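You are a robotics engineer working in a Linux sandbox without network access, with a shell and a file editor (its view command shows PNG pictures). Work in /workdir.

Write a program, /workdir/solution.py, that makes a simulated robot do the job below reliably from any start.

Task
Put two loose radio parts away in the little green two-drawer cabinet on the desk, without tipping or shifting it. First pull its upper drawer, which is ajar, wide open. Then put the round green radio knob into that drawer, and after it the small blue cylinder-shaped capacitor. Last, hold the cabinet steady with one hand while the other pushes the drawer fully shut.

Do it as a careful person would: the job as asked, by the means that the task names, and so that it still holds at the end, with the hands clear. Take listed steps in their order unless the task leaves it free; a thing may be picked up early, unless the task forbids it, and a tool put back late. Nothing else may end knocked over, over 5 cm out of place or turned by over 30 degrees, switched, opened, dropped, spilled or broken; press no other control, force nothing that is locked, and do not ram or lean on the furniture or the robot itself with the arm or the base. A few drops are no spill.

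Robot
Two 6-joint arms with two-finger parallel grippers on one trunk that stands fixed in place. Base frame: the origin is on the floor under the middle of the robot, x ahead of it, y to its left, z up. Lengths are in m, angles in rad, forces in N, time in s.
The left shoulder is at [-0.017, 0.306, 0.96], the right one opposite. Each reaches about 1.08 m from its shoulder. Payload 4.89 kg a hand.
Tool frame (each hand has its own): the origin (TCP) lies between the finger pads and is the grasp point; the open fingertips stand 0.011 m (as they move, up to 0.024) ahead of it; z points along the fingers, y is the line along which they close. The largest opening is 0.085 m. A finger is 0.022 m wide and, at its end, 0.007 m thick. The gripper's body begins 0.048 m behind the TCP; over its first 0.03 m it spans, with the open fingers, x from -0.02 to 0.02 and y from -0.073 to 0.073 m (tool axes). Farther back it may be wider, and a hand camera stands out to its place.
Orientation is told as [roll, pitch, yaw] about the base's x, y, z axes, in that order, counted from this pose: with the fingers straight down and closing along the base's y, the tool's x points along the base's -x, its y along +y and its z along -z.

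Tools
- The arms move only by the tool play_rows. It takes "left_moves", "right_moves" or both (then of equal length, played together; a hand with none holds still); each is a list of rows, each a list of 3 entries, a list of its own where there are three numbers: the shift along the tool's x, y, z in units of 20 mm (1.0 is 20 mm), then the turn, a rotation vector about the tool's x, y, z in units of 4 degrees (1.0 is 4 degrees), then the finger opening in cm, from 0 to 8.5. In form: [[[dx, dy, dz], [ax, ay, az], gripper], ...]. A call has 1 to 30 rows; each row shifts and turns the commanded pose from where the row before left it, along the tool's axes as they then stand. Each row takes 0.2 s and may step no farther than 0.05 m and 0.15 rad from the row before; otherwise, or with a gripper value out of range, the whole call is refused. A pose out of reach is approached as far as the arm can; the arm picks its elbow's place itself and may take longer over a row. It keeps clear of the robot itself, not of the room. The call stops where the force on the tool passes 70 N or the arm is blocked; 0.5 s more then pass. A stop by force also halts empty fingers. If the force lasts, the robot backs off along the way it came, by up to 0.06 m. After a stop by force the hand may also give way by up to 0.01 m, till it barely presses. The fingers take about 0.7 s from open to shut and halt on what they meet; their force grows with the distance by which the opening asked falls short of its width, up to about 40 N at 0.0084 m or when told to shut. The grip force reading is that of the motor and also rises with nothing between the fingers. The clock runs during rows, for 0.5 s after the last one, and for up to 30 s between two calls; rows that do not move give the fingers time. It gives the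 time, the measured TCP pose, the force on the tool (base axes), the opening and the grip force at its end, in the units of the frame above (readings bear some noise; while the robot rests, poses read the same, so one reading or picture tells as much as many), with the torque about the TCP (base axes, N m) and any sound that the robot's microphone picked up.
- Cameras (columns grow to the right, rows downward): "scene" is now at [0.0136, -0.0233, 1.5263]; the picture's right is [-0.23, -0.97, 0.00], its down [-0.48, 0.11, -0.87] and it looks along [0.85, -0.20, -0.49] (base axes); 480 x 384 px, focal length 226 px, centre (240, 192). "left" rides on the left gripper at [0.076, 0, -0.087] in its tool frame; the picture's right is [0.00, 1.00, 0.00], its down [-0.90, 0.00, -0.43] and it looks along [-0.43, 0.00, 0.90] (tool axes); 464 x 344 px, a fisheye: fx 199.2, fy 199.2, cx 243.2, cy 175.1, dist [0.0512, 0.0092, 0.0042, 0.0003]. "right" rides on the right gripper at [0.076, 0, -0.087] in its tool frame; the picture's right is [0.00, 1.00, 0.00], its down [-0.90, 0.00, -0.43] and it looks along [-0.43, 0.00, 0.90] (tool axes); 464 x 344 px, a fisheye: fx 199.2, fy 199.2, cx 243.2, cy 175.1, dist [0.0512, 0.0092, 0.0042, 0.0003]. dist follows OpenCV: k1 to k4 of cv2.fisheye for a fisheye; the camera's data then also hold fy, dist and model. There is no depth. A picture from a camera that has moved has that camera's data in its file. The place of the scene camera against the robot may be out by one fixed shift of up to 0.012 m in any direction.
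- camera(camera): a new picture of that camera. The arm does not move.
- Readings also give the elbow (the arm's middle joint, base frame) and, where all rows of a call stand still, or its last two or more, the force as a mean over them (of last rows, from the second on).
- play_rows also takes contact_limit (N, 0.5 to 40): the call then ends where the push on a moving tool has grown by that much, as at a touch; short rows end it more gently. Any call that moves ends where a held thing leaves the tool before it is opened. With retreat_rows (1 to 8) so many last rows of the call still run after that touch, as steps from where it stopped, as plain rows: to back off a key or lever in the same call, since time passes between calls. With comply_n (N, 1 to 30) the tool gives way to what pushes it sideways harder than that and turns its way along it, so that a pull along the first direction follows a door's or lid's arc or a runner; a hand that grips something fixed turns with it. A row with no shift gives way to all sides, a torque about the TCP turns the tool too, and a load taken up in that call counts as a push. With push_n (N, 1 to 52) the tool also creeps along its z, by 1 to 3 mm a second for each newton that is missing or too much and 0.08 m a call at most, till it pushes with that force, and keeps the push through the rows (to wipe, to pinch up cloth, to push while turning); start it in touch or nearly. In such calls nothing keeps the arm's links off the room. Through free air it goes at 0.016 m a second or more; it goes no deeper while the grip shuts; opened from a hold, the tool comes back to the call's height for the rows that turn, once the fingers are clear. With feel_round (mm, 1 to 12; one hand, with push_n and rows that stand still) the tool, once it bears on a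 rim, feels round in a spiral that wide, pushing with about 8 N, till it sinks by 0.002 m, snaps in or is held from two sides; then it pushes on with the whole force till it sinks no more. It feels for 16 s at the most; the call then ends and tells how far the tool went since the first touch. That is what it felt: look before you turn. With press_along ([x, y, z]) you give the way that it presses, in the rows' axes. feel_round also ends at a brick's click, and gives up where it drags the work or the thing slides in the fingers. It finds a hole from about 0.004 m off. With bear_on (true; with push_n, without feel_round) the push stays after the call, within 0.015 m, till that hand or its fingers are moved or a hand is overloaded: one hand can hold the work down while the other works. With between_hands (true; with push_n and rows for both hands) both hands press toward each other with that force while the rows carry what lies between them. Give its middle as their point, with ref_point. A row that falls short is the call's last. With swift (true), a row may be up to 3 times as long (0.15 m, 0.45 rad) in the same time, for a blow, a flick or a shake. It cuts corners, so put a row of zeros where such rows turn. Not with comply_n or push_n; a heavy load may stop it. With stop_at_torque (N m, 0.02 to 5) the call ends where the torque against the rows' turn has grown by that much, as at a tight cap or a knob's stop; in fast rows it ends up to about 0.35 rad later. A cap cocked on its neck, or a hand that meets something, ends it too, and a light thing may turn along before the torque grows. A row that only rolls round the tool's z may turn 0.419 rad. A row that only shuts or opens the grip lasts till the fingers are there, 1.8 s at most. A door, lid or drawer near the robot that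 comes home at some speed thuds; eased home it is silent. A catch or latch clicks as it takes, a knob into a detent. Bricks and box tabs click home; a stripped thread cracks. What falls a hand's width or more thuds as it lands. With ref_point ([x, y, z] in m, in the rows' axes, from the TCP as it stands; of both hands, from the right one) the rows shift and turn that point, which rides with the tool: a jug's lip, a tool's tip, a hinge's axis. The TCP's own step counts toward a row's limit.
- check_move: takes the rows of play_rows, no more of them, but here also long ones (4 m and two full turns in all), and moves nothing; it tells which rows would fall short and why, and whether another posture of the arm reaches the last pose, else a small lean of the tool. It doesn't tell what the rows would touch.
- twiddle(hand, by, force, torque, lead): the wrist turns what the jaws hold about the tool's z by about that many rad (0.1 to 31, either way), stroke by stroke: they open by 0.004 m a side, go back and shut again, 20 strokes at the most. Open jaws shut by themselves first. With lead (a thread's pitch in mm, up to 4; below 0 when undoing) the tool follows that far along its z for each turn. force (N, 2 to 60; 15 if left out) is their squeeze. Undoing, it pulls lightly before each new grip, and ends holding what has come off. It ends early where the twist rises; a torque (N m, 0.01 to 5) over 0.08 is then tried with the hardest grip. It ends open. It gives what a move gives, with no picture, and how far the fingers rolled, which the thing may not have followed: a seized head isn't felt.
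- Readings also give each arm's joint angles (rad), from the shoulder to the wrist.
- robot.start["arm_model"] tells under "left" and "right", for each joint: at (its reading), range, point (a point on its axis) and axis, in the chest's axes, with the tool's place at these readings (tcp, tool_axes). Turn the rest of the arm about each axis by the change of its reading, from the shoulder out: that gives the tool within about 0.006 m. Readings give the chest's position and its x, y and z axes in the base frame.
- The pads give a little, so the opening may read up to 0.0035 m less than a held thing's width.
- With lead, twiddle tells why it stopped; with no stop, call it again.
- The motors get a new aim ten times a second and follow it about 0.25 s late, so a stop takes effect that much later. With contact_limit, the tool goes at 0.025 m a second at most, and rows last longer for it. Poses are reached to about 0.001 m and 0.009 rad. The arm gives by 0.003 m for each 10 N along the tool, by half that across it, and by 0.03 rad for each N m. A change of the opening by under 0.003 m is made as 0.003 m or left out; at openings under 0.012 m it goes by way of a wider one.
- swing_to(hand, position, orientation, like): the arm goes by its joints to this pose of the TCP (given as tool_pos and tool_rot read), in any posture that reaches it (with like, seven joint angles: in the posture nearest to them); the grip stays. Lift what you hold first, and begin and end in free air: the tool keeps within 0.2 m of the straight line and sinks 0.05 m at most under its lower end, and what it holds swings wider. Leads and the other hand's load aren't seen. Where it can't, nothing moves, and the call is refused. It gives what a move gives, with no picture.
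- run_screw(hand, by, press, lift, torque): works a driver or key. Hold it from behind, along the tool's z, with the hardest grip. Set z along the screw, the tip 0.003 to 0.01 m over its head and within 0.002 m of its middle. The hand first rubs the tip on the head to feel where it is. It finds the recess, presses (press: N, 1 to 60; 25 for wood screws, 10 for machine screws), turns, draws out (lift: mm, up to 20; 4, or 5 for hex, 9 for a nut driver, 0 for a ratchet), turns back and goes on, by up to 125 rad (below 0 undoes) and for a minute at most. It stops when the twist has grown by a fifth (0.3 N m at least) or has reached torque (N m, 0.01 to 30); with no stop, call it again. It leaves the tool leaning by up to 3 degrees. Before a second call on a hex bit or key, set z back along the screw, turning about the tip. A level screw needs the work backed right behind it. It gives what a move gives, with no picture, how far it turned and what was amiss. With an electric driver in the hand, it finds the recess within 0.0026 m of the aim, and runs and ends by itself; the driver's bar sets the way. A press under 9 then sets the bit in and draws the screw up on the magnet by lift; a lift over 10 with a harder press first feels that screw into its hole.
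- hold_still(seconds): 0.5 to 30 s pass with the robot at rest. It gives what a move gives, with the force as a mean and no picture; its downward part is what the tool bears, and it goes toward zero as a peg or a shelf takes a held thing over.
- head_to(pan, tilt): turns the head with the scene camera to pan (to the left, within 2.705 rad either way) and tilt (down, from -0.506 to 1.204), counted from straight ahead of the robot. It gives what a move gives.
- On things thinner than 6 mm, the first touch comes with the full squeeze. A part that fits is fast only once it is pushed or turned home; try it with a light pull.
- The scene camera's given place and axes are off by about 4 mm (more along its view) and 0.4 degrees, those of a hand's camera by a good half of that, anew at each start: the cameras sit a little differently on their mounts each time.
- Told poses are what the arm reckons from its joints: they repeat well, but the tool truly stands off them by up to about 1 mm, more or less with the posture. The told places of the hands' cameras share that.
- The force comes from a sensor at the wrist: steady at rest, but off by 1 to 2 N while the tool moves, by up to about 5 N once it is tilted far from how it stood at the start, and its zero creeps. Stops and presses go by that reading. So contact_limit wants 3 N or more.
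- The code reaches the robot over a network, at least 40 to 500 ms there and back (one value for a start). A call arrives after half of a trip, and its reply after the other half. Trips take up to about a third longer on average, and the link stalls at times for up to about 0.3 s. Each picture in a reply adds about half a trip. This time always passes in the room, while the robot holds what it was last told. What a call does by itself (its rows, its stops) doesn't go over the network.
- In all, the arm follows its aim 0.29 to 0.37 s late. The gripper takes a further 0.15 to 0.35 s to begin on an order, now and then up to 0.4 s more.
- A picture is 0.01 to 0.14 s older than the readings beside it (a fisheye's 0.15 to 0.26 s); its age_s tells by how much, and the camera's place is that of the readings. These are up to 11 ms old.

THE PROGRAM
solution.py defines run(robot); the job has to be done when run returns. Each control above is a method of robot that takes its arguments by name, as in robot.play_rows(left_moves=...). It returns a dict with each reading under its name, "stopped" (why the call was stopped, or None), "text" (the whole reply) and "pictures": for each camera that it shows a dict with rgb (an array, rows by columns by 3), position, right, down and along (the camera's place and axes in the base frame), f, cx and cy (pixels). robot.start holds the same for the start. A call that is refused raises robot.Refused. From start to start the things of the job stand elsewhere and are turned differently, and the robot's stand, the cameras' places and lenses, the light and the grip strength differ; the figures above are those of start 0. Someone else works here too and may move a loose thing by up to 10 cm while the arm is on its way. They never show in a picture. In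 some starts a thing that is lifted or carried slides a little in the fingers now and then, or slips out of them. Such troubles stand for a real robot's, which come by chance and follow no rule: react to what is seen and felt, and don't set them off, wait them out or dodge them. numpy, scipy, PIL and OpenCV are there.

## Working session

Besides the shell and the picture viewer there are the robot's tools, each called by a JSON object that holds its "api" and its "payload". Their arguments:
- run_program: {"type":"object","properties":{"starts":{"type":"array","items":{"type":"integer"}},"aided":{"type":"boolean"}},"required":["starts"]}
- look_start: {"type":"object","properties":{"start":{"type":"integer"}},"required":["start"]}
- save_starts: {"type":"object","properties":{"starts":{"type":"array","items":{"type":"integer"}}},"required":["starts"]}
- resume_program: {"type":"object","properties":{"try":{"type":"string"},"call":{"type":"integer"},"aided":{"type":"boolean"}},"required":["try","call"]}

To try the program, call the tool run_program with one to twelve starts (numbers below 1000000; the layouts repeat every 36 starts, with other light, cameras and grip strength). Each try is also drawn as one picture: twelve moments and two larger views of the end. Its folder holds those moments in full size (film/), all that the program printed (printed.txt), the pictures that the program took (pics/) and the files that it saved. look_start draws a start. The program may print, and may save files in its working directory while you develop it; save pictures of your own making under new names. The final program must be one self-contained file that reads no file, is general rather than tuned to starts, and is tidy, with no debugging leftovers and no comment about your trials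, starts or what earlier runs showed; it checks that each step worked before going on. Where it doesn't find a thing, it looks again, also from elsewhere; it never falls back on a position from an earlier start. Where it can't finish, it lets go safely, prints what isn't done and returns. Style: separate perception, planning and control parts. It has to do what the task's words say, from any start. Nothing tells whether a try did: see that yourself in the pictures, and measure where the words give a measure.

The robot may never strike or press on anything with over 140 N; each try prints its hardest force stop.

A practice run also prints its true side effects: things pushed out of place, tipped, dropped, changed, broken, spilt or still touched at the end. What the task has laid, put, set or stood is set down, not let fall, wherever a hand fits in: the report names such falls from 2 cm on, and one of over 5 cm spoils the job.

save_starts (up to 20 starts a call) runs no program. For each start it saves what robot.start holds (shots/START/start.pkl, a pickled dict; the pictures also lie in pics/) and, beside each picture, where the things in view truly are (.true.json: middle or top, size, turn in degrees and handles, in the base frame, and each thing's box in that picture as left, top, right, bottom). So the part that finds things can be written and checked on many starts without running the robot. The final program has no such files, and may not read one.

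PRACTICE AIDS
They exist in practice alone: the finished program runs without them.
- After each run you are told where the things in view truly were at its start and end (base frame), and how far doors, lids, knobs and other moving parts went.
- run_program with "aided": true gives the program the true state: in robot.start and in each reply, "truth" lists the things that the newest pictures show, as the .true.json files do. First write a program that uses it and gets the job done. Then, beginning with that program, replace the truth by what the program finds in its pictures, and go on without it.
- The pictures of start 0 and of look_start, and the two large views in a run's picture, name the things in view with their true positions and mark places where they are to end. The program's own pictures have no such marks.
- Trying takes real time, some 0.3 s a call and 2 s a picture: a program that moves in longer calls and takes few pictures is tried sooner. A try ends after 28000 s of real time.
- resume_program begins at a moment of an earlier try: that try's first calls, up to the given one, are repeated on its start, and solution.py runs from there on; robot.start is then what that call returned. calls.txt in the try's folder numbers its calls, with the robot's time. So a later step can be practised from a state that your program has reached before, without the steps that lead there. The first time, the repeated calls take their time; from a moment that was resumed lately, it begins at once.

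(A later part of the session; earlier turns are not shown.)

```bash
cd /workdir && cat src/4_control.py src/dev_log.py
```

```text
# ======================================================================================
# Control
# ======================================================================================

ROW_SHIFT, ROW_TURN, MOST_ROWS = 0.02, np.radians(4), 30
BUMP = 6.0             # a push on the hand that ends a move near things
TOUCH = 3.5            # a push that counts as having touched, in slow moves
HOLD_FORCE = 22.0


def turn_between(a, b):
    return Rotation.from_matrix(a.axes.T @ b.axes).as_rotvec()


class Body:
    """The robot: its latest readings, its cameras, and the moves of one hand at a time."""

    def __init__(self, robot):
        self.robot, self.reading = robot, robot.start
        self.arms = {hand: Arm(robot.start["arm_model"][hand], np.array(robot.start["chest position"])) for hand in HANDS}
        self.orders = dict.fromkeys(HANDS, FULLY_OPEN)
        self.mounts = {camera: np.zeros(6) for camera in (*HANDS, "scene")}

    def pose(self, hand):
        turn = Rotation.from_euler("xyz", self.reading[f"{hand}_tool_rot"]).as_matrix()
        return Pose(np.array(self.reading[f"{hand}_tool_pos"]), turn * [-1, 1, -1])

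    def joints(self, hand):
        return np.delete(self.reading[f"{hand}_joint angles"], 2)

    def width(self, hand):
        return round(float(np.clip(self.reading[f"{hand}_width"], 0, FULLY_OPEN)), 3)

    def force(self, hand):
        return np.array(self.reading.get(f"{hand}_mean force", self.reading[f"{hand}_force"]))

    def balls(self, hand, rough=True):
        return self.arms[hand].balls(self.joints(hand), self.width(hand), rough)

    def view(self, camera, picture=None):
        picture = picture or self.robot.camera(camera=camera)["pictures"][camera]
        return View(picture, join_balls([self.balls(hand, rough=False) for hand in HANDS])).remounted(self.mounts[camera])

    def turn_head(self, pan, tilt):
        self.reading = self.robot.head_to(pan=pan, tilt=tilt)

    def play(self, hand, poses, rest=0, **options):
        """Go through these poses, one row each, then rest for some rows. Gives why it stopped, or None."""
        poses = [self.pose(hand), *poses]
        poses += poses[-1:] * rest
        rows = [[((b.point - a.point) @ a.axes / ROW_SHIFT).tolist(), (turn_between(a, b) / ROW_TURN).tolist(), 100 * self.orders[hand]]
                for a, b in zip(poses, poses[1:])]
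        for first in range(0, len(rows), MOST_ROWS):
            try:
                self.reading = self.robot.play_rows(**{f"{hand}_moves": rows[first:first + MOST_ROWS]}, **options)
            except self.robot.Refused as refusal:
                raise Trouble(f"a move was refused: {refusal}") from None
            if self.reading["stopped"]:
                return self.reading["stopped"]
        return None

    def follow(self, hand, poses):
        """Go along a finely sampled path in free air, speeding up and slowing down gently."""
        steps = [max(np.linalg.norm(b.point - a.point) / 0.035, np.linalg.norm(turn_between(a, b)) / 0.11)
                 for a, b in zip(poses, poses[1:])]
        done = np.cumsum([0, *steps])
        pace = np.minimum(np.bartlett(int(done[-1]) + 6)[1:-1] * (done[-1] + 5) / 6, 1)
        marks = np.searchsorted(done, np.cumsum(pace) / pace.sum() * done[-1]).clip(0, len(poses) - 1)
        return self.play(hand, [poses[mark] for mark in marks], rest=2)

    def line(self, hand, goal, step=0.02, **options):
        """Go straight to a pose, by about this much in a row."""
        start = self.pose(hand)
        shift, turn = goal.point - start.point, turn_between(start, goal)
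        count = int(max(np.linalg.norm(shift) / step, np.linalg.norm(turn) / 0.1)) + 1
        return self.play(hand, [Pose(start.point + share * shift, start.axes @ Rotation.from_rotvec(share * turn).as_matrix())
                                for share in np.linspace(0, 1, count + 1)[1:]], **options)

    def miss(self, hand, goal):
        return np.linalg.norm(goal.point - self.pose(hand).point)

    def trim(self, hand, goal):
        """Take out what is left of an error, and check that the hand is there."""
        if self.miss(hand, goal) > 0.001:
            self.line(hand, goal, rest=2, contact_limit=BUMP)
        if self.miss(hand, goal) > 0.004:
            raise Trouble(f"the {hand} hand did not get to its place")

    def grip(self, hand, opening, rest=5):
        self.orders[hand] = opening
        self.play(hand, [], rest)

    def bear_down(self, hand):
        """Press straight down, and go on doing so until this hand next moves."""
        self.play(hand, [], 10, push_n=HOLD_FORCE, press_along=(-UP @ self.pose(hand).axes).tolist(), bear_on=True)


class Pilot:
    """Takes the hands along planned ways, and remembers how to get them out again."""

    def __init__(self, body, planner):
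        self.body, self.planner = body, planner
        self.rests = {hand: body.joints(hand) for hand in HANDS}
        self.ways_out = {hand: [] for hand in HANDS}
        self.held = dict.fromkeys(HANDS)

    def plan(self, hand, *motions):
        """A plan for this hand with the other one at rest; None if there is no room for it."""
        other = self.body.arms[OTHER[hand]].balls(self.rests[OTHER[hand]], FULLY_OPEN, rough=True)
        plan = self.planner.plan_any(hand, motions, other)
        return plan if plan.margin >= LEAST_MARGIN else None

    def path(self, plan):
        return plan.motion.path(plan.choice, self.planner.world)

    def check_hold(self, hand):
        if self.held[hand] and not 0.008 < self.body.width(hand) < 0.034:
            kind, self.held[hand] = self.held[hand].kind, None
            self.planner.world.lose(kind)
            raise Trouble(f"the {kind.name} is not in the fingers")

    def travel(self, hand, joints, opening=FULLY_OPEN):
        """Go to these joint angles above the cabinet's top; an empty hand takes the opening on the way."""
        body = self.body
        self.back_out(hand)
        if not self.held[hand]:
            body.orders[hand] = opening
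        if np.abs(joints - body.joints(hand)).max() < 0.01:
            return body.grip(hand, body.orders[hand])
        poses = self.planner.route(hand, body.joints(hand), joints, Carry(body.width(hand), self.held[hand]), body.balls(OTHER[hand]))
        if poses is None:
            raise Trouble(f"there is no clear way for the {hand} arm")
        stopped = body.follow(hand, poses)
        if stopped:
            body.grip(hand, body.orders[hand])
        self.check_hold(hand)
        if stopped or body.miss(hand, poses[-1]) > 0.01:
            raise Trouble(f"the {hand} arm was stopped on its way: {stopped}")

    def rest(self, hand):
        if np.abs(self.rests[hand] - self.body.joints(hand)).max() > 0.05:
            self.travel(hand, self.rests[hand])

    def begin(self, *plans):
        """Go to where the plans begin, one hand after the other; the second hand makes way first."""
        self.rest(OTHER[plans[0].hand])
        for plan in plans:
            self.travel(plan.hand, self.body.arms[plan.hand].inverse(self.path(plan)[0])[0], plan.motion.opening)

    def advance(self, hand, goal, step=0.02, limit=BUMP):
        """Go straight on among things until the goal or a touch. Gives whether something was touched."""
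        self.ways_out[hand].append(self.body.pose(hand))
        stopped = self.body.line(hand, goal, step, rest=2, contact_limit=limit)
        if stopped and self.held[hand]:
            self.body.grip(hand, 0.0)
        self.check_hold(hand)
        return bool(stopped)

    def reach(self, hand, goal):
        """Go straight to a goal that should be free."""
        if self.advance(hand, goal):
            raise Trouble(f"the {hand} hand met something on its way in")
        self.body.trim(hand, goal)

    def back_out(self, hand):
        """Go back up the way the hand came."""
        while self.ways_out[hand]:
            goal = self.ways_out[hand].pop()
            if self.body.line(hand, goal, 0.012):
                self.body.grip(hand, self.body.orders[hand])
                self.body.line(hand, goal, 0.012, contact_limit=2 * BUMP)
        self.check_hold(hand)




# ---------------- development logging (not part of the final program) ----------------
import pickle as _pk, time as _tm, traceback as _tb
np.set_printoptions(precision=4, suppress=True, linewidth=220)
_L = open("log.txt", "w"); _T = {}; _SHOTS = []; _J = {}; _t0 = _tm.time()
def _log(*a):
    r = _J["body"].reading if "body" in _J else {}
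    print("%6.1f" % r.get("time_s", 0), *a, file=_L, flush=True)
def _truecab():
    t, d = _T.get("card file"), _T.get("upper card file drawer")
    if not t or not d: return None
    h, c = np.array(d["handles"][0]), np.array(t["centre"])
    return Cabinet(c[0], c[1], np.angle(np.exp(1j * np.arctan2(*(h - c)[1::-1])) + np.exp(1j * np.radians(t["yaw"] - 90))), d["now"])
def _cerr(c):
    t = _truecab()
    if t is None: return c.state
    return "err", np.r_[t.to_local(c.origin)[:2] * 1e3, np.degrees((c.yaw - t.yaw + np.pi) % (2 * np.pi) - np.pi), (c.slide - t.slide) * 1e3].round(1), "true", t.state
def _perr(p):
    t = _T.get("radio knob" if p.kind is KNOB else "capacitor")
    return (p.kind.name, p.centre, "up" if p.upright else p.axis) + (("err", ((p.centre - t["centre"]) * 1e3).round(1), "tilt", t.get("tilt")) if t else ())
class _Robot:
    def __init__(s, r): s.r, s.start, s.Refused = r, r.start, r.Refused; s.upd(r.start)
    def upd(s, x):
        for t in x.get("truth", []): _T[t["name"]] = t
    def camera(s, camera):
        x = s.r.camera(camera=camera); s.upd(x); b = _J["body"]; w = _J.get("world")
        _SHOTS.append(dict(cam=camera, pic=x["pictures"][camera], truth=dict(_T), reading={k: v for k, v in b.reading.items() if k not in ("pictures", "truth")},
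                           mount=b.mounts[camera].copy(), cab=w and w.cabinet.state, desk=w and (*w.desk.origin[:2], w.desk.yaw), who=[f.name for f in _tb.extract_stack()[-6:-2]]))
        _log("  picture", len(_SHOTS) - 1, camera); return x
    def head_to(s, **k): return s.r.head_to(**k)
    def play_rows(s, **k):
        x = s.r.play_rows(**k); s.upd(x); h = "left" if "left_moves" in k else "right"
        _log("     rows", h, len(k[h + "_moves"]), {a: b for a, b in k.items() if "moves" not in a and a != "press_along"}, x[h + "_tool_pos"], "F", x.get(h + "_mean force", x[h + "_force"]),
             "oF", x[OTHER[h] + "_force"], "w", x[h + "_width"], (x["stopped"] or "")[:110], x.get("heard") or "")
        return x
def _wrap(owner, name, show):
    f = getattr(owner, name) if owner else globals()[name]
    def g(*a, **k):
        out = f(*a, **k); show(out, *a, **k); return out
    setattr(owner, name, g) if owner else globals().__setitem__(name, g)
def _enter(owner, name):
    f = getattr(owner, name)
    def g(*a, **k):
        _log(">>", name, *[x.name for x in a[1:] if isinstance(x, Kind)], "(real %.0f)" % (_tm.time() - _t0))
        try: return f(*a, **k)
        except Trouble as e: _log("!!", name, e); raise
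    setattr(owner, name, g)
for _n in "sight search_on hold_cabinet measure_cabinet confirm_cabinet find inspect ready_pair pull_drawer push_drawer pick_up set_down set_aside withdraw".split(): _enter(Job, _n)
_wrap(Body, "__init__", lambda o, s, *a: _J.update(body=s))
_wrap(World, "__init__", lambda o, s, *a: (_J.update(world=s), _log("desk", s.desk.origin, s.desk.yaw)))
_wrap(None, "fit_cabinet", lambda o, v, *a: _log("   fit_cab", len(v), "%.2f" % o[2], *_cerr(o[0]), *([(o[1] * 1e3).round(1)] if len(v) > 2 else [])))
_wrap(None, "fit_part", lambda o, v, *a: _log("   fit_part", len(v), "%.2f" % o[1], *_perr(o[0])))
_wrap(World, "put", lambda o, s, p, t=1: _log("   put %.2f" % t, *_perr(p)))
_wrap(Planner, "plan", lambda p, *a: _log("   plan", p.hand, type(p.motion).__name__, "c%.1f m%.2f" % (p.cost, p.margin), p.choice.round(3)))
_run = run
def run(robot):
    try: _run(_Robot(robot))
    except Exception: _log(_tb.format_exc()); print(_tb.format_exc()[-600:])
    finally: _pk.dump(_SHOTS, open("shots.pkl", "wb")); print("pictures", len(_SHOTS), "real %.0f s" % (_tm.time() - _t0))
```

```bash
cd /workdir && cat src/5_job.py
```

```text
# ======================================================================================
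# The job
# ======================================================================================

ATTEMPTS = 8
WIDE_OPEN, SHUT = TRAVEL - 0.012, 0.004


def survey(body, rng):
    """Find the desk and, roughly, the cabinet; look around with the head if the first pictures don't show them."""
    views = [body.view(camera, picture) for camera, picture in body.robot.start["pictures"].items()]
    for pan in (0.0, -0.6, 0.6, -1.2, 1.2, None):
        desk = find_desk(views, rng)
        place = spot_cabinet(views, desk) if desk else None
        if place is not None:
            return World(desk, Cabinet(*place[:2], 0.0, AJAR))
        if pan is not None:
            body.turn_head(pan, 0.6)
            views.append(body.view("scene"))
    raise Trouble("the desk or the cabinet is nowhere to be seen")


class Job:
    """The steps of the task. Each checks its result and raises Trouble if it is to be tried again."""

    def __init__(self, robot):
        self.rng, self.body = np.random.default_rng(0), Body(robot)
        self.world = survey(self.body, self.rng)
        self.planner = Planner(self.body.arms, self.world, self.rng)
        self.pilot = Pilot(self.body, self.planner)
        self.scout = self.hands_by_nearness(self.world.cabinet.origin)[0]
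        self.last_seen = {kind: self.world.desk.to_base([0.2, 0.05, 0]) for kind in KINDS}

    def hands_by_nearness(self, point):
        return sorted(HANDS, key=lambda hand: np.linalg.norm(point - self.body.arms[hand].base))

    def loose(self):
        held = [part.kind for part in self.pilot.held.values() if part]
        return [kind for kind in KINDS if kind not in self.world.stored and kind not in held]

    # ---- looking ----

    def look(self, hands, motion):
        for hand in hands:
            plan = self.pilot.plan(hand, motion)
            if plan:
                self.pilot.begin(plan)
                return self.body.view(hand)
        raise Trouble("no hand can look there")

    def measure_cabinet(self, spins=(-0.8, 0.8), mount_spread=(1e-5, 1e-5)):
        """Look at the cabinet from above with the hand turned in several ways, and fit it to all those views."""
        world, views = self.world, []
        for spin in spins * 4:
            view = self.look([self.scout], Look(world.cabinet.middle, spin))
            found, agreement = locate_cabinet(view, world.cabinet, self.rng)
            if agreement < 0.55:
                continue
            views = [*views, view] if found.offset_from(world.cabinet) < 0.025 else [view]
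            world.move_cabinet(found)
            if len(views) >= len(spins):
                found, mount, agreement = fit_cabinet(views[-len(spins):], found, mount_spread)
                if agreement > 0.62:
                    world.move_cabinet(found)
                    self.body.mounts[self.scout] += mount
                    for view in views:
                        world.note(view.remounted(mount), self.loose())
                    return
        raise Trouble("the cabinet cannot be made out")

    def confirm_cabinet(self, hand):
        """Check from where the hand is that the cabinet still stands where it was measured; else measure it anew."""
        before, view = self.world.cabinet, self.body.view(hand)
        start = before if hand == self.scout else settle_cabinet(view, before, self.rng)
        found, _, agreement = fit_cabinet([view], start)
        if agreement > 0.6 and found.slid(before.slide).offset_from(before) < (0.006 if hand == self.scout else 0.015):
            return True
        self.measure_cabinet()
        if self.world.cabinet.offset_from(before) > 0.004:
            raise Trouble("the cabinet has been moved")
        return False

    def approach(self, *plans):
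        """Bring the hands to where their plans at the cabinet begin, and make sure that it has not moved meanwhile."""
        self.pilot.begin(*plans)
        if not self.confirm_cabinet(plans[-1].hand):
            self.pilot.begin(*plans)

    def sight(self, kind, place):
        """Look at a place, from two sides if need be. Gives a view that shows the part there, or None."""
        world, view = self.world, None
        for _ in range(2):
            world.forget(kind)
            view = self.look(self.hands_by_nearness(place), Look(place, earlier=view))
            world.note(view, self.loose())
            if kind in world.parts and np.linalg.norm(world.parts[kind].centre - place) < 0.04:
                self.last_seen[kind] = world.parts[kind].centre
                return view
            if world.trust.get(kind, 0) > 0.6:
                break
        return None

    def search_on(self, kind):
        """Look at the nearest place that has not been seen yet; when there is none, begin anew."""
        world = self.world
        places = world.unseen_places(kind)
        if not len(places):
            world.lookalikes[kind] = np.zeros((0, 3))
            world.lose(kind)
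            return self.measure_cabinet()
        place = places[np.linalg.norm(places - self.last_seen[kind], axis=1).argmin()]
        world.unseen[kind] &= np.linalg.norm(world.places - place, axis=1) > 0.035
        world.note(self.look(self.hands_by_nearness(place), Look(place)), self.loose())

    def find(self, kind):
        """Look at where a part was seen, and search for it if it is not there. Gives a near view of it."""
        world = self.world
        if kind in world.lifted and kind not in world.parts:  # it may have fallen into the drawer
            place = world.cabinet.to_base([FRONT_INNER + world.cabinet.slide / 2, 0, TRAY_FLOOR])
            world.note(self.look(self.hands_by_nearness(place), Look(place)), self.loose())
        for _ in range(20):
            if kind not in world.parts:
                self.search_on(kind)
            elif view := self.sight(kind, world.parts[kind].centre):
                return view
        raise Trouble(f"the {kind.name} is nowhere to be seen")

    def inspect(self, plan, views):
        """Refit the part that is to be grasped to the newest close view, and to the earlier ones that agree with it."""
        world, expected, view = self.world, plan.motion.part, self.body.view(plan.hand)
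        kind = expected.kind
        spots = [place for _, place in spot_parts(view, kind, world.desk, world.cabinet)
                 if np.linalg.norm(place - expected.centre) < 0.02]
        if not spots:
            world.lose(kind)
            world.note(view, self.loose())
            raise Trouble(f"the {kind.name} is no longer where it was")
        views.append(view)
        part, overlap = fit_part(views, kind, spots[0], self.rng)
        if overlap < 0.3:
            world.lookalikes[kind] = np.r_[world.lookalikes[kind], spots[:1]]
            world.lose(kind)
            raise Trouble(f"that is not the {kind.name}")
        world.put(part)
        plan.motion.part = part
        askew = not part.upright and abs(part.axis @ self.body.pose(plan.hand).axes[:, 1]) > 0.3
        if askew or self.planner.rate(plan.hand, plan.motion, plan.choice, self.body.balls(OTHER[plan.hand]))[1] < LEAST_MARGIN / 2:
            raise Trouble(f"the {kind.name} has to be taken another way")

    # ---- the drawer ----

    def hold_cabinet(self, hold):
        _, over, touch = self.pilot.path(hold)
        self.pilot.reach(hold.hand, over)
        free = self.body.force(hold.hand)
        if not self.pilot.advance(hold.hand, touch.moved(-0.006 * UP), 0.001, TOUCH):
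            raise Trouble("the holding hand did not meet the cabinet")
        self.body.bear_down(hold.hand)
        if (self.body.force(hold.hand) - free)[2] < HOLD_FORCE / 3:
            raise Trouble("the holding hand does not bear on the cabinet")

    def ready_pair(self, pair):
        """Bring both hands over their places and have the holding one bear down on the cabinet."""
        hold, work = pair
        self.approach(*sorted(pair, key=lambda plan: plan.hand == self.scout))
        self.hold_cabinet(hold)
        if not self.confirm_cabinet(work.hand):
            self.pilot.begin(*pair)
            self.hold_cabinet(hold)

    def release_pair(self, pair, slide):
        self.world.move_cabinet(self.world.cabinet.slid(slide))
        for plan in pair[::-1]:
            self.pilot.back_out(plan.hand)
        self.measure_cabinet()

    def pull_drawer(self):
        """Pull the drawer wide open, with the other hand steadying the cabinet if it can reach."""
        pilot, cabinet = self.pilot, self.world.cabinet
        plans = self.planner.plan_pair([Pull()], -0.025)
        if plans:
            self.ready_pair(plans)
        else:
            plans = (pilot.plan(self.scout, Pull()),)
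            if plans[0] is None:
                raise Trouble("no hand can get behind the drawer's front")
            self.approach(*plans)
        hand = plans[-1].hand
        above, hook, pulled, free, away = pilot.path(plans[-1])
        pilot.reach(hand, between(hook, above, 0.7))
        pilot.reach(hand, hook)
        self.body.line(hand, pulled, 0.003, rest=2, contact_limit=22)
        short = (pulled.point - self.body.pose(hand).point) @ cabinet.outward
        pilot.ways_out[hand] = [pose.moved(-short * cabinet.outward) for pose in (away, free)]
        self.release_pair(plans, max(TRAVEL - 0.003 - short, cabinet.slide))
        if self.world.cabinet.slide < WIDE_OPEN:
            raise Trouble("the drawer is not wide open yet")

    def push_drawer(self, slide):
        """Push the drawer in to this slide while the other hand holds the cabinet; to 0, it is eased home."""
        pilot, body, cabinet = self.pilot, self.body, self.world.cabinet
        pair = self.planner.plan_pair([Push(opening, slide) for opening in Touch.OPENINGS], 0.025)
        if pair is None:
            raise Trouble("the hands cannot hold the cabinet and push its drawer at once")
        self.ready_pair(pair)
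        hand = pair[1].hand
        _, before, home, free, away = pilot.path(pair[1])
        pilot.reach(hand, before)
        stopped = body.line(hand, home.moved(0.005 * cabinet.outward), 0.004, rest=2, contact_limit=22)
        if not stopped and slide == 0:
            body.line(hand, home.moved(-0.005 * cabinet.outward), 0.0004, contact_limit=4.5)
        short = (body.pose(hand).point - home.point) @ cabinet.outward
        pilot.ways_out[hand] = [pose.moved(short * cabinet.outward) for pose in (away, free)]
        self.release_pair(pair, np.clip(slide + short, 0, cabinet.slide))

    # ---- the parts ----

    def plan_grasp(self, part):
        """The best grasp, by a hand that can then reach into the drawer with the part upright if there is one."""
        plans = []
        for hand in self.hands_by_nearness(part.centre):
            plan = self.pilot.plan(hand, Grasp(part))
            if plan:
                plans.append(plan._replace(cost=plan.cost + (hand != self.scout) * 1.5))
        return min(plans, key=lambda plan: plan.cost, default=None)

    def pick_up(self, plan, view):
        pilot, hand, views = self.pilot, plan.hand, [view]
        pilot.begin(plan)
        _, clear, near, _ = pilot.path(plan)
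        pilot.reach(hand, clear)
        pilot.reach(hand, near)
        self.inspect(plan, views)
        _, _, near, take = pilot.path(plan)
        pilot.reach(hand, between(take, near, 0.7))
        if pilot.advance(hand, take, 0.003):
            if self.body.miss(hand, take) > 0.012:
                raise Trouble("the fingers met something on the way down")
            self.body.line(hand, self.body.pose(hand).moved(0.004 * UP))
        self.body.grip(hand, 0.0, 8)
        pilot.held[hand] = plan.motion.held_part(self.body.pose(hand))
        self.world.lose(plan.motion.part.kind)
        pilot.check_hold(hand)
        self.world.lifted.add(plan.motion.part.kind)
        pilot.back_out(hand)

    def set_down(self, plan):
        """Lower the held part until it touches, and let go. Gives where it then is."""
        pilot, body, hand = self.pilot, self.body, plan.hand
        above, down, _ = pilot.path(plan)
        body.trim(hand, above)
        touched = (pilot.advance(hand, between(down, above, 0.011 / (above.point - down.point)[2]), 0.004)
                   or pilot.advance(hand, down.moved(-0.011 * UP), 0.0008, TOUCH))
        if not touched or body.miss(hand, down) > 0.016:
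            self.measure_cabinet()
            raise Trouble("the part did not touch down where it should")
        held, pose, pilot.held[hand] = pilot.held[hand], body.pose(hand), None
        body.grip(hand, body.width(hand) + 0.010, 6)
        pilot.back_out(hand)
        return Part(held.kind, pose.carry(held.centre[None])[0], pose.turn(held.axis))

    def set_aside(self, hand):
        """Put the held part on a free place of the desk that is handy for the hand nearest the cabinet."""
        held = self.pilot.held[hand]
        places = self.world.free_places(held.kind)
        far = np.maximum(np.linalg.norm(places - self.body.arms[self.scout].base, axis=1), 0.8)
        for place in places[np.argsort(3 * far + np.linalg.norm(places - self.last_seen[held.kind], axis=1))][:24:3]:
            plan = self.pilot.plan(hand, SetDown(held, place))
            if plan:
                self.pilot.begin(plan)
                return self.world.put(self.set_down(plan))
        raise Trouble(f"there is no free place for the {held.kind.name}")

    def clear_the_way(self):
        """Before the drawer comes out over them, move such parts aside as could not be taken afterwards."""
        world = self.world
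        for kind in self.loose():
            if kind not in world.parts or box_distance(world.cabinet.to_local(world.parts[kind].centre + 0.1 * UP),
                                                       world.cabinet.slid(TRAVEL).floor) < 0.08:
                view = self.find(kind)
                ajar, world.cabinet = world.cabinet, world.cabinet.slid(TRAVEL)
                later, world.cabinet = self.plan_grasp(world.parts[kind]), ajar
                now = None if later and later.cost < 3 else self.plan_grasp(world.parts[kind])
                if now and (later is None or now.cost < later.cost - 2):
                    self.pick_up(now, view)
                    self.set_aside(now.hand)

    # ---- the steps ----

    def study_cabinet(self):
        self.measure_cabinet((-1.9, 0.0, 1.9), (0.0013, 0.003))

    def open_drawer(self):
        if self.world.cabinet.slide < WIDE_OPEN:
            self.let_go()
            self.clear_the_way()
            self.pull_drawer()

    def put_away(self, kind):
        world, pilot = self.world, self.pilot
        self.open_drawer()
        if kind in self.loose():
            view = self.find(kind)
            if world.cabinet.holds(world.parts[kind].centre):
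                return world.stored.add(kind)
            plan = self.plan_grasp(world.parts[kind])
            if plan is None:
                self.push_drawer(AJAR)
                raise Trouble(f"the {kind.name} cannot be taken with the drawer open")
            self.pick_up(plan, view)
        hand = next(hand for hand in HANDS if pilot.held[hand])
        plan = pilot.plan(hand, SetDown(pilot.held[hand]))
        if plan is None:
            self.set_aside(hand)
            raise Trouble(f"the {kind.name} has to be taken anew to get into the drawer")
        self.approach(plan)
        felt = self.set_down(plan)
        if not self.sight(kind, felt.centre) and world.trust.get(kind, 0) < 0.6:
            world.put(felt)
        if not world.cabinet.holds(world.parts[kind].centre):
            raise Trouble(f"the {kind.name} is not in the drawer")
        world.stored.add(kind)

    def shut_drawer(self):
        self.push_drawer(0.0)
        if self.world.cabinet.slide > SHUT:
            raise Trouble("the drawer is not fully shut yet")

    def let_go(self):
        for hand in HANDS:
            if self.pilot.held[hand]:
                self.set_aside(hand)

    def withdraw(self):
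        self.let_go()
        for hand in self.hands_by_nearness(self.world.cabinet.origin):
            self.pilot.back_out(hand)
        for hand in self.hands_by_nearness(self.world.cabinet.origin):
            self.pilot.rest(hand)

    def attempt(self, step):
        """Try a step until it works, backing the hands out after each trouble. Gives whether it did."""
        for _ in range(ATTEMPTS):
            try:
                for hand in HANDS:
                    self.pilot.back_out(hand)
                step()
                return True
            except Trouble as trouble:
                print(f"Trying again: {trouble}.")
        return False


def run(robot):
    names = ["measure the cabinet", "open the drawer", "put the knob in", "put the capacitor in", "shut the drawer"]
    try:
        job = Job(robot)
    except Trouble as trouble:
        return print(f"Nothing is done: {trouble}.")
    steps = [job.study_cabinet, job.open_drawer, lambda: job.put_away(KNOB), lambda: job.put_away(CAPACITOR), job.shut_drawer]
    done = next((index for index, step in enumerate(steps) if not job.attempt(step)), len(steps))
    left = names[done:] + ([] if job.attempt(job.withdraw) else ["take the hands clear"])
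    print("Not done: " + ", ".join(left) + "." if left else "Done: both parts are in the drawer, and it is shut.")
```

```bash
cd /workdir && ls runs runs/010_start15 && cat t_near.py dev.py lg.sh ed.py build.py lay.py && ./lg.sh 010_start15 | head -150
```

```text
runs:
002_start1
004_start0
005_start13
005_start4
006_start4
007_start4
008_start4
009_start0
009_start4
010_start1
010_start13
010_start15
010_start18
010_start29
010_start6

runs/010_start15:
calls.txt
film
film.png
log.txt
pics
printed.txt
shots.pkl
solution.py
import dev,pickle,numpy as np,sys
S=dev.load(); arms=dev.mk_arms(S,dev.start(0))
def near(run,i,pt,hand='right',op=0.054):
    sh=pickle.load(open(f'runs/{run}/shots.pkl','rb')); s=sh[i]
    cab=dev.true_cab(S,s['truth']); p=dev.rd_pose(S,s['reading'],hand); q=S.Pose(np.array(pt),p.axes)
    j,_=arms[hand].inverse(q); c,r=arms[hand].balls(j,op); d=S.box_distance(cab.to_local(c),cab.boxes)-r
    print(run,'joints',j, 'cab',cab.state)
    for k in np.argsort(d)[:6]: print('  ball',k,'r',r[k],'gap %.4f'%d[k],'tool',(c[k]-q.point)@q.axes,'cab',cab.to_local(c[k]))
    # cabinet corners in tool frame
    pts=np.concatenate([S.grid(*b,(12,12,12)) for b in cab.boxes]); t=(cab.to_base(pts)-q.point)@q.axes
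    rad=np.hypot(t[:,0],t[:,1])
    for z0 in np.arange(-0.30,-0.04,0.02):
        m=(t[:,2]>z0)&(t[:,2]<=z0+.02)
        if m.any(): k=np.flatnonzero(m)[rad[m].argmin()]; print('   z %.2f nearest'%z0,t[k].round(3),'rad %.3f'%rad[k],'cab',pts[k].round(3))
if __name__=='__main__':
    near('010_start1',17,[0.7239,-0.15,0.7785]); near('010_start29',11,[0.8778,-0.2427,0.7659])
import glob,pickle,types,sys
import numpy as np
def source(): return ''.join(open(f).read() for f in sorted(glob.glob('/workdir/src/[0-9]_*.py')))
def load():
    import os,importlib.util
    p=f'/tmp/built_{os.getpid()}.py'; open(p,'w').write(source())
    spec=importlib.util.spec_from_file_location('built',p); m=importlib.util.module_from_spec(spec); sys.modules['built']=m; spec.loader.exec_module(m); return m
NAMES='reach joint furnL furnH deskL deskH cabL cabH parts self other'.split()
def why(P,p,other):
    path=p.motion.path(p.choice,P.world); ch=p.motion.checks(path,P.world)
    M=np.array([P.margins(p.hand,*P.arms[p.hand].inverse(c.pose),c,p.motion,other) for c in ch])
    return ','.join('%s%.1f'%(NAMES[i],M[:,i].min()) for i in np.argsort(M.min(0))[:3] if M[:,i].min()<1)
np.set_printoptions(precision=4,suppress=True,linewidth=200)
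def start(s): return pickle.load(open(f'/workdir/shots/{s}/start.pkl','rb'))
def rd_pose(S,r,h): return S.Pose(np.array(r[h+'_tool_pos']), S.Rotation.from_euler('xyz',r[h+'_tool_rot']).as_matrix()*[-1,1,-1])
def rd_balls(S,arms,r):
    b=[arms[h].balls(np.delete(r[h+'_joint angles'],2),round(min(r[h+'_width'],.085),3)) for h in arms]
    return np.r_[b[0][0],b[1][0]],np.r_[b[0][1],b[1][1]]
def mk_arms(S,d): return {h:S.Arm(d['arm_model'][h],np.array(d['chest position'])) for h in('right','left')}
def true_cab(S,T):
    t=T['card file']; d=T['upper card file drawer']
    h=np.array(d['handles'][0]); c=np.array(t['centre']); y1=np.arctan2(*(h-c)[1::-1]); y2=np.radians(t['yaw']-90)
    y=np.angle(np.exp(1j*y1)+np.exp(1j*y2))
    return S.Cabinet(c[0],c[1],y,d['now'])
#!/bin/bash
# compact log
grep -v "rows .* {} " runs/$1/log.txt | sed -e 's/true \[[^]]*\]//' -e 's/; the commanded pose now//' -e 's/the force on the tool changed by as much as was asked/TOUCH/' -e "s/{'contact_limit': /cl/" -e 's/ oF \[[^]]*\]//' | cut -c1-170
def sub(f,a,b):
    import glob
    f=glob.glob(f'/workdir/src/{f}*.py')[0]
    s=open(f).read(); assert s.count(a)==1,(f,a,s.count(a)); open(f,'w').write(s.replace(a,b))
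def between(f,a,b,new):
    import glob
    f=glob.glob(f'/workdir/src/{f}*.py')[0]
    s=open(f).read(); assert s.count(a)==1,(f,a,s.count(a)); i=s.index(a); j=s.index(b,i+len(a)) if b else len(s); open(f,'w').write(s[:i]+new+s[j:])
import sys,dev
s=dev.source()
if 'final' not in sys.argv: s+=open('/workdir/src/dev_log.py').read()
open('/workdir/solution.py','w').write(s); compile(s,'solution.py','exec'); print(len(s.splitlines()),'lines')
import json,pickle,numpy as np
def layout(s):
    T={}
    for c in ['scene','right','left']:
        for t in json.load(open(f'/workdir/shots/{s}/pics/000_{c}.true.json'))['things']:
            T[t['name']]=t
    return T
if __name__=='__main__':
  for s in range(36):
    T=layout(s); c=np.array(T['card file']['centre'][:2]); y=np.radians(T['card file']['yaw']-90); a=np.array([np.cos(y),np.sin(y)]); b=np.array([-a[1],a[0]])
    cs=[c+i*.08*a+j*.06*b for i in(-1,1) for j in(-1,1)]
    L=np.array([.06,.42]);R=np.array([.06,-.42])
    k=T.get('radio knob'); 
    print(s,'head %4d'%np.degrees(np.arctan2(a[1],a[0])),'L ctr %.3f near %.3f'%(np.linalg.norm(c-L),min(np.linalg.norm(p-L) for p in cs)),'R ctr %.3f handle_open R %.3f L %.3f'%(np.linalg.norm(c-R),np.linalg.norm(c+.213*a-R),np.linalg.norm(c+.213*a-L)), ('knob R %.3f L %.3f  cabframe %.3f %.3f'%(np.linalg.norm(k['centre'][:2]-R),np.linalg.norm(k['centre'][:2]-L),(k['centre'][:2]-c)@a,(k['centre'][:2]-c)@b)) if k else '')
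def desk_true(s):
    T=layout(s%36)
    if s%36==0: c,y=[.78,-.15],-90
    elif s%36==6: c,y=[.763,.197],-45
    else: c,y=T['capacitor']['centre'][:2],T['capacitor']['yaw']
    th=np.radians(y+90); R=np.array([[np.cos(th),-np.sin(th)],[np.sin(th),np.cos(th)]])
    return np.r_[np.array(c)-R@[.145,-.15],th]
def to_base(f,P):
    P=np.array(P,float); c,s=np.cos(f[2]),np.sin(f[2])
    return np.stack([f[0]+c*P[...,0]-s*P[...,1],f[1]+s*P[...,0]+c*P[...,1],P[...,2]],-1)
   0.0 desk [ 0.5864 -0.2416  0.735 ] -0.0009956937418895218
   0.0 >> measure_cabinet (real 1)
   0.0    plan right Look c0.0 m5.38 [1.881 0.002 0.238 0.28 ]
   6.7   picture 0 right
   6.7    fit_cab 1 0.10 err [ 17.3  -9.4 -31.4  -6.6] 
   6.7    fit_cab 1 0.29 err [ 13.2  12.4 -22.5 -19.1] 
   6.7    fit_cab 1 0.63 err [  28.9   -1.  -179.4   -1.3] 
   6.7    fit_cab 1 0.84 err [ 2.3 -0.7  0.1  0.1] 
   6.7    plan right Look c0.0 m2.79 [-0.161  0.012  0.177  0.28 ]
  13.6   picture 1 right
  13.6    fit_cab 1 0.89 err [-1.2 -0.4  0.  -0.8] 
  13.6    fit_cab 1 0.90 err [-1.2 -0.4  0.  -0.9] 
  13.6    plan right Look c0.0 m6.23 [-2.203 -0.001  0.244  0.28 ]
  19.8   picture 2 right
  19.8    fit_cab 1 0.85 err [ 0.6  2.8  0.2 -0. ] 
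  19.8    fit_cab 1 0.85 err [ 0.7  2.8  0.2 -0.1] 
  19.8    fit_cab 3 0.90 err [0.2 0.6 0.1 1. ]  [ 1.6  1.5 -3.1  0.5 -1.2 -0. ]
  19.8    put 0.67 capacitor [ 0.7285 -0.1493  0.749 ] up err [-1.5  0.7 -6. ] tilt 0
  19.8    put 0.68 capacitor [ 0.7275 -0.1508  0.749 ] up err [-2.5 -0.8 -6. ] tilt 0
  19.8 >> find knob (real 44)
  19.8 >> search_on knob (real 44)
  19.8    plan right Look c0.2 m5.19 [ 0.014 -0.003 -0.181  0.341]
  27.1   picture 3 right
  27.1    put 0.75 knob [ 0.884  -0.3468  0.7435] up err [-3.   0.2  0.5] tilt 0
  27.1    put 0.70 capacitor [ 0.7252 -0.1512  0.749 ] up err [-4.8 -1.2 -6. ] tilt 0
  27.1 >> sight knob (real 58)
  27.1    plan right Look c0.2 m3.02 [-0.94   0.    -0.176  0.342]
  31.2   picture 4 right
  31.2    put 0.75 knob [ 0.8862 -0.3435  0.7435] up err [-0.8  3.5  0.5] tilt 0
  31.2    plan right Grasp c63.2 m-0.92 [ 1.847 -0.15   1.3    0.008  0.92   0.182]
  31.2    plan left Grasp c397.0 m-10.29 [ 2.085 -0.132  1.004  0.008  0.13   0.104]
  31.2    plan right Grasp c2.9 m0.98 [-2.123  0.083 -0.325 -0.003  0.283  0.11 ]
  31.2    plan left Grasp c389.7 m-10.46 [ 2.061 -0.15   1.012  0.008  1.     0.219]
  31.2 >> pick_up (real 87)
  52.8      rows right 8 cl6.0} [0.8919, -0.3276, 0.879] F [-0.2, 0.44, 1.57] w 0.0539  
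  58.7      rows right 6 cl6.0} [0.8906, -0.3326, 0.8192] F [-0.13, 0.62, 1.45] w 0.0539  
  62.3 >> inspect (real 136)
  62.3   picture 5 right
  62.3    fit_part 2 0.83 knob [ 0.8864 -0.3461  0.7437] up err [-0.6  0.9  0.7] tilt 0
  62.3    put 1.00 knob [ 0.8864 -0.3461  0.7437] up err [-0.6  0.9  0.7] tilt 0
  62.3      rows right 3 cl6.0} [0.8898, -0.337, 0.8035] F [-0.17, 0.7, 1.57] w 0.0539  
  64.4      rows right 14 cl6.0} [0.8906, -0.3384, 0.7931] F [-0.1, 0.5, 1.0] w 0.0542 stopped in row 7 (right hand): TOUCH l 
  66.5 !! pick_up the fingers met something on the way down
  73.6 >> find knob (real 158)
  73.6 >> sight knob (real 158)
  73.6    plan right Look c0.2 m3.05 [-0.894 -0.005 -0.165  0.341]
  78.0   picture 6 right
  78.0    put 0.79 knob [ 0.8856 -0.3441  0.7435] up err [-1.4  2.9  0.5] tilt 0
  78.0    plan right Grasp c64.9 m-0.98 [ 1.846 -0.15   1.3    0.008  1.     0.145]
  78.0    plan left Grasp c400.3 m-10.39 [ 2.07  -0.133  0.985  0.008  0.24   0.22 ]
  78.0    plan right Grasp c2.7 m0.87 [-1.994  0.042 -0.346 -0.002  0.8    0.05 ]
  78.0    plan left Grasp c399.5 m-10.62 [ 2.076 -0.106  1.023  0.008  0.494  0.174]
  78.0 >> pick_up (real 182)
  95.1      rows right 11 cl6.0} [0.8914, -0.3254, 0.8161] F [-0.08, 0.13, 1.38] w 0.0542  
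 103.4      rows right 3 cl6.0} [0.8912, -0.3252, 0.8174] F [-0.33, 0.45, 1.31] w 0.0542  
 104.8 >> inspect (real 225)
 104.8   picture 7 right
 104.8    fit_part 2 0.83 knob [ 0.8866 -0.3466  0.7435] up err [-0.4  0.4  0.5] tilt 0
 104.8    put 1.00 knob [ 0.8866 -0.3466  0.7435] up err [-0.4  0.4  0.5] tilt 0
 104.8      rows right 3 cl6.0} [0.8916, -0.3313, 0.8023] F [-0.16, 0.74, 1.25] w 0.0542  
 107.0      rows right 14 cl6.0} [0.8892, -0.3405, 0.7682] F [-0.27, 0.64, 1.15] w 0.0542  
 121.0 >> set_aside (real 260)
 121.0    plan right SetDown c0.0 m3.33 [-1.37   0.039 -0.316 -0.005 -0.002  1.   ]
 129.8 >> set_down (real 284)
 129.8      rows right 30 cl6.0} [0.7817, -0.1619, 0.8853] F [-0.3, 0.4, 0.5] w 0.0199  
 136.6      rows right 30 cl6.0} [0.7928, -0.1939, 0.7819] F [-0.65, 0.1, 0.77] w 0.0199  
 143.4      rows right 30 cl3.5} [0.7928, -0.1955, 0.7746] F [-1.1, 0.6, 1.5] w 0.0199 stopped in row 13 (right hand): TOUCH  
 156.6    put 1.00 knob [ 0.7948 -0.2011  0.7496] up err [-0.2  4.9  1.6] tilt 22
 156.6 >> pull_drawer (real 338)
 156.6    plan left Hold c0.2 m2.20 [ 0.059 -0.769  0.002 -0.026  0.009  0.289]
 156.6    plan right Pull c0.6 m1.26 [-1.508  0.054 -0.083 -0.004  0.182  0.006  0.363]
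 156.6    plan right Hold c0.0 m6.09 [ 0.936  0.003  0.005 -0.025  0.     0.421]
 156.6    plan left Pull c1.9 m1.09 [-1.335  0.06  -1.     0.035  0.184  0.005  0.642]
 156.6    plan right Pull c0.8 m1.23 [-1.617  0.088  0.158  0.01   0.182  0.006  0.339]
 156.6    plan left Hold c0.3 m1.82 [-0.006 -0.762  0.001 -0.031  0.014  0.269]
 156.6 >> ready_pair (real 345)
 180.2 >> confirm_cabinet (real 386)
 180.2   picture 8 right
 180.2    fit_cab 1 0.82 err [-3.7  0.4 -0.6  3.3] 
 180.2 >> hold_cabinet (real 387)
 180.2      rows left 4 cl6.0} [0.7032, -0.3958, 0.9638] F [-0.68, -0.27, -1.51] w 0.0  
 182.9      rows left 15 cl3.5} [0.7034, -0.3956, 0.9553] F [-0.2, -0.8, -0.2] w 0.0 stopped in row 13 (left hand): TOUCH l 
 186.2      rows left 10 {'push_n': 22.0, 'bear_on': True} [0.703, -0.3952, 0.9549] F [-0.81, -0.25, 17.49] w 0.0  
 189.0 >> confirm_cabinet (real 402)
 189.0   picture 9 right
 189.0    fit_cab 1 0.85 err [-2.8  0.5 -0.7  2.5] 
 189.0      rows right 3 cl6.0} [0.8492, -0.3253, 0.9793] F [0.37, -0.43, -0.11] w 0.0451  
 192.1      rows right 4 cl6.0} [0.849, -0.3226, 0.9423] F [0.77, -0.27, -0.02] w 0.0451  
 194.8      rows right 30 cl22} [0.9233, -0.2785, 0.9417] F [-4.4, -2.2, 0.8] w 0.0455  
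 201.6      rows right 4 cl22} [0.9288, -0.2754, 0.9418] F [-4.03, -2.56, 0.98] w 0.0455  
 208.6 >> measure_cabinet (real 448)
 208.6    plan right Look c0.0 m2.85 [ 0.816 -0.056  0.182  0.28 ]
 220.2   picture 10 right
 220.2    fit_cab 1 0.83 err [-0.3  1.  -0.3  1.3] 
 220.2    fit_cab 1 0.83 err [-0.3  1.  -0.4  1.3] 
 220.2    plan right Look c0.0 m3.15 [-1.055  0.026  0.234  0.28 ]
 226.3   picture 11 right
 226.3    fit_cab 1 0.88 err [-0.8  0.8 -0.3  1.6] 
 226.3    fit_cab 1 0.88 err [-0.9  0.8 -0.3  1.6] 
 226.3    fit_cab 2 0.84 err [-0.5  0.9 -0.3  1.4] 
 226.3    put 0.62 knob [ 0.7958 -0.2001  0.7435] up err [ 0.8  5.9 -4.5] tilt 22
 226.3 >> find knob (real 482)
 226.3 >> sight knob (real 482)
 226.3    plan right Look c0.2 m5.38 [ 0.027 -0.    -0.176  0.342]
 231.5   picture 12 right
 231.5    put 0.94 knob [ 0.7955 -0.2029  0.7435] up err [ 0.5  3.1 -4.5] tilt 22
 231.5    put 0.72 capacitor [ 0.726  -0.1515  0.749 ] up err [-4.  -1.5 -6. ] tilt 0
 231.5    plan right Grasp c0.0 m2.60 [-0.288  0.    -0.009  0.     1.     0.078]
 231.5    plan left Grasp c0.2 m2.48 [-0.885 -0.    -0.302 -0.     0.925  0.08 ]
 231.5 >> pick_up (real 494)
 236.9      rows right 10 cl6.0} [0.7946, -0.2028, 0.8442] F [0.09, -0.25, -0.33] w 0.0539  
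 243.9      rows right 4 cl6.0} [0.7948, -0.203, 0.8156] F [0.23, -0.53, 0.01] w 0.0539  
 246.2 >> inspect (real 519)
 246.2   picture 13 right
 246.2    fit_part 2 0.83 knob [ 0.7979 -0.2044  0.7435] up err [ 2.9  1.6 -4.5] tilt 22
 246.2    put 1.00 knob [ 0.7979 -0.2044  0.7435] up err [ 2.9  1.6 -4.5] tilt 22
 246.2      rows right 3 cl6.0} [0.7975, -0.2041, 0.8014] F [0.32, -0.1, 0.02] w 0.0539  
 248.4      rows right 14 cl6.0} [0.7977, -0.2042, 0.7651] F [0.3, -0.29, -0.02] w 0.0539  
 262.6    plan right SetDown c1.0 m1.14 [-2.268  0.25  -0.176  0.149 -0.022  0.728]
 268.3 >> confirm_cabinet (real 561)
 268.3   picture 14 right
 268.3    fit_cab 1 0.76 err [-3.6  1.7 -0.5  3.4] 
 268.3 >> set_down (real 562)
 268.3      rows right 30 cl6.0} [0.8835, -0.3343, 0.8889] F [-0.1, -0.3, -0.3] w 0.0273  
 275.4      rows right 1 cl6.0} [0.8834, -0.3343, 0.8889] F [0.03, -0.29, 0.05] w 0.0273  
 276.4      rows right 29 cl3.5} [0.8852, -0.3348, 0.8792] F [-0.1, -0.8, 1.0] w 0.0273 stopped in row 17 (right hand): TOUCH  
 288.4 >> sight knob (real 601)
 288.4    plan right Look c0.0 m4.83 [-0.067 -0.001 -0.19   0.28 ]
 293.7   picture 15 right
 293.7    put 0.45 knob [ 0.8876 -0.3325  0.8545] up err [-5.4  5.5 -0.5] tilt 0
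 293.7    put 0.84 capacitor [ 0.7264 -0.1498  0.749 ] up err [-3.6  0.2 -6. ] tilt 0
 293.7 >> find capacitor (real 611)
 293.7 >> sight capacitor (real 611)
 293.7    plan right Look c0.2 m4.54 [ 0.348 -0.    -0.179  0.336]
 297.6   picture 16 right
 297.6    put 0.86 capacitor [ 0.7267 -0.1516  0.749 ] up err [-3.3 -1.6 -6. ] tilt 0
 297.6    plan right Grasp c0.0 m4.50 [ 0.196  0.    -0.007  0.     0.994  0.056]
 297.6    plan left Grasp c0.0 m2.65 [-1.046  0.    -0.065 -0.     0.999  0.069]
 297.6 >> pick_up (real 622)
 302.8      rows right 11 cl6.0} [0.7261, -0.1512, 0.8252] F [0.43, 0.06, 0.08] w 0.0542  
 310.7      rows right 3 cl6.0} [0.7257, -0.1519, 0.8193] F [0.32, -0.09, 0.04] w 0.0542  
 312.1 >> inspect (real 648)
 312.1   picture 17 right
 312.1    fit_part 2 0.68 capacitor [ 0.733  -0.1494  0.749 ] up err [ 3.   0.6 -6. ] tilt 0
 312.1    put 1.00 capacitor [ 0.733  -0.1494  0.749 ] up err [ 3.   0.6 -6. ] tilt 0
 312.1      rows right 3 cl6.0} [0.7332, -0.1495, 0.804] F [0.42, 0.11, -0.41] w 0.0542  
 314.4      rows right 14 cl6.0} [0.7334, -0.1493, 0.7701] F [0.54, -0.23, -0.01] w 0.0542  
 328.4    plan right SetDown c1.3 m0.84 [-2.49  -0.232 -0.04   0.114  0.014  0.593]
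 335.2 >> confirm_cabinet (real 701)
 335.2   picture 18 right
```

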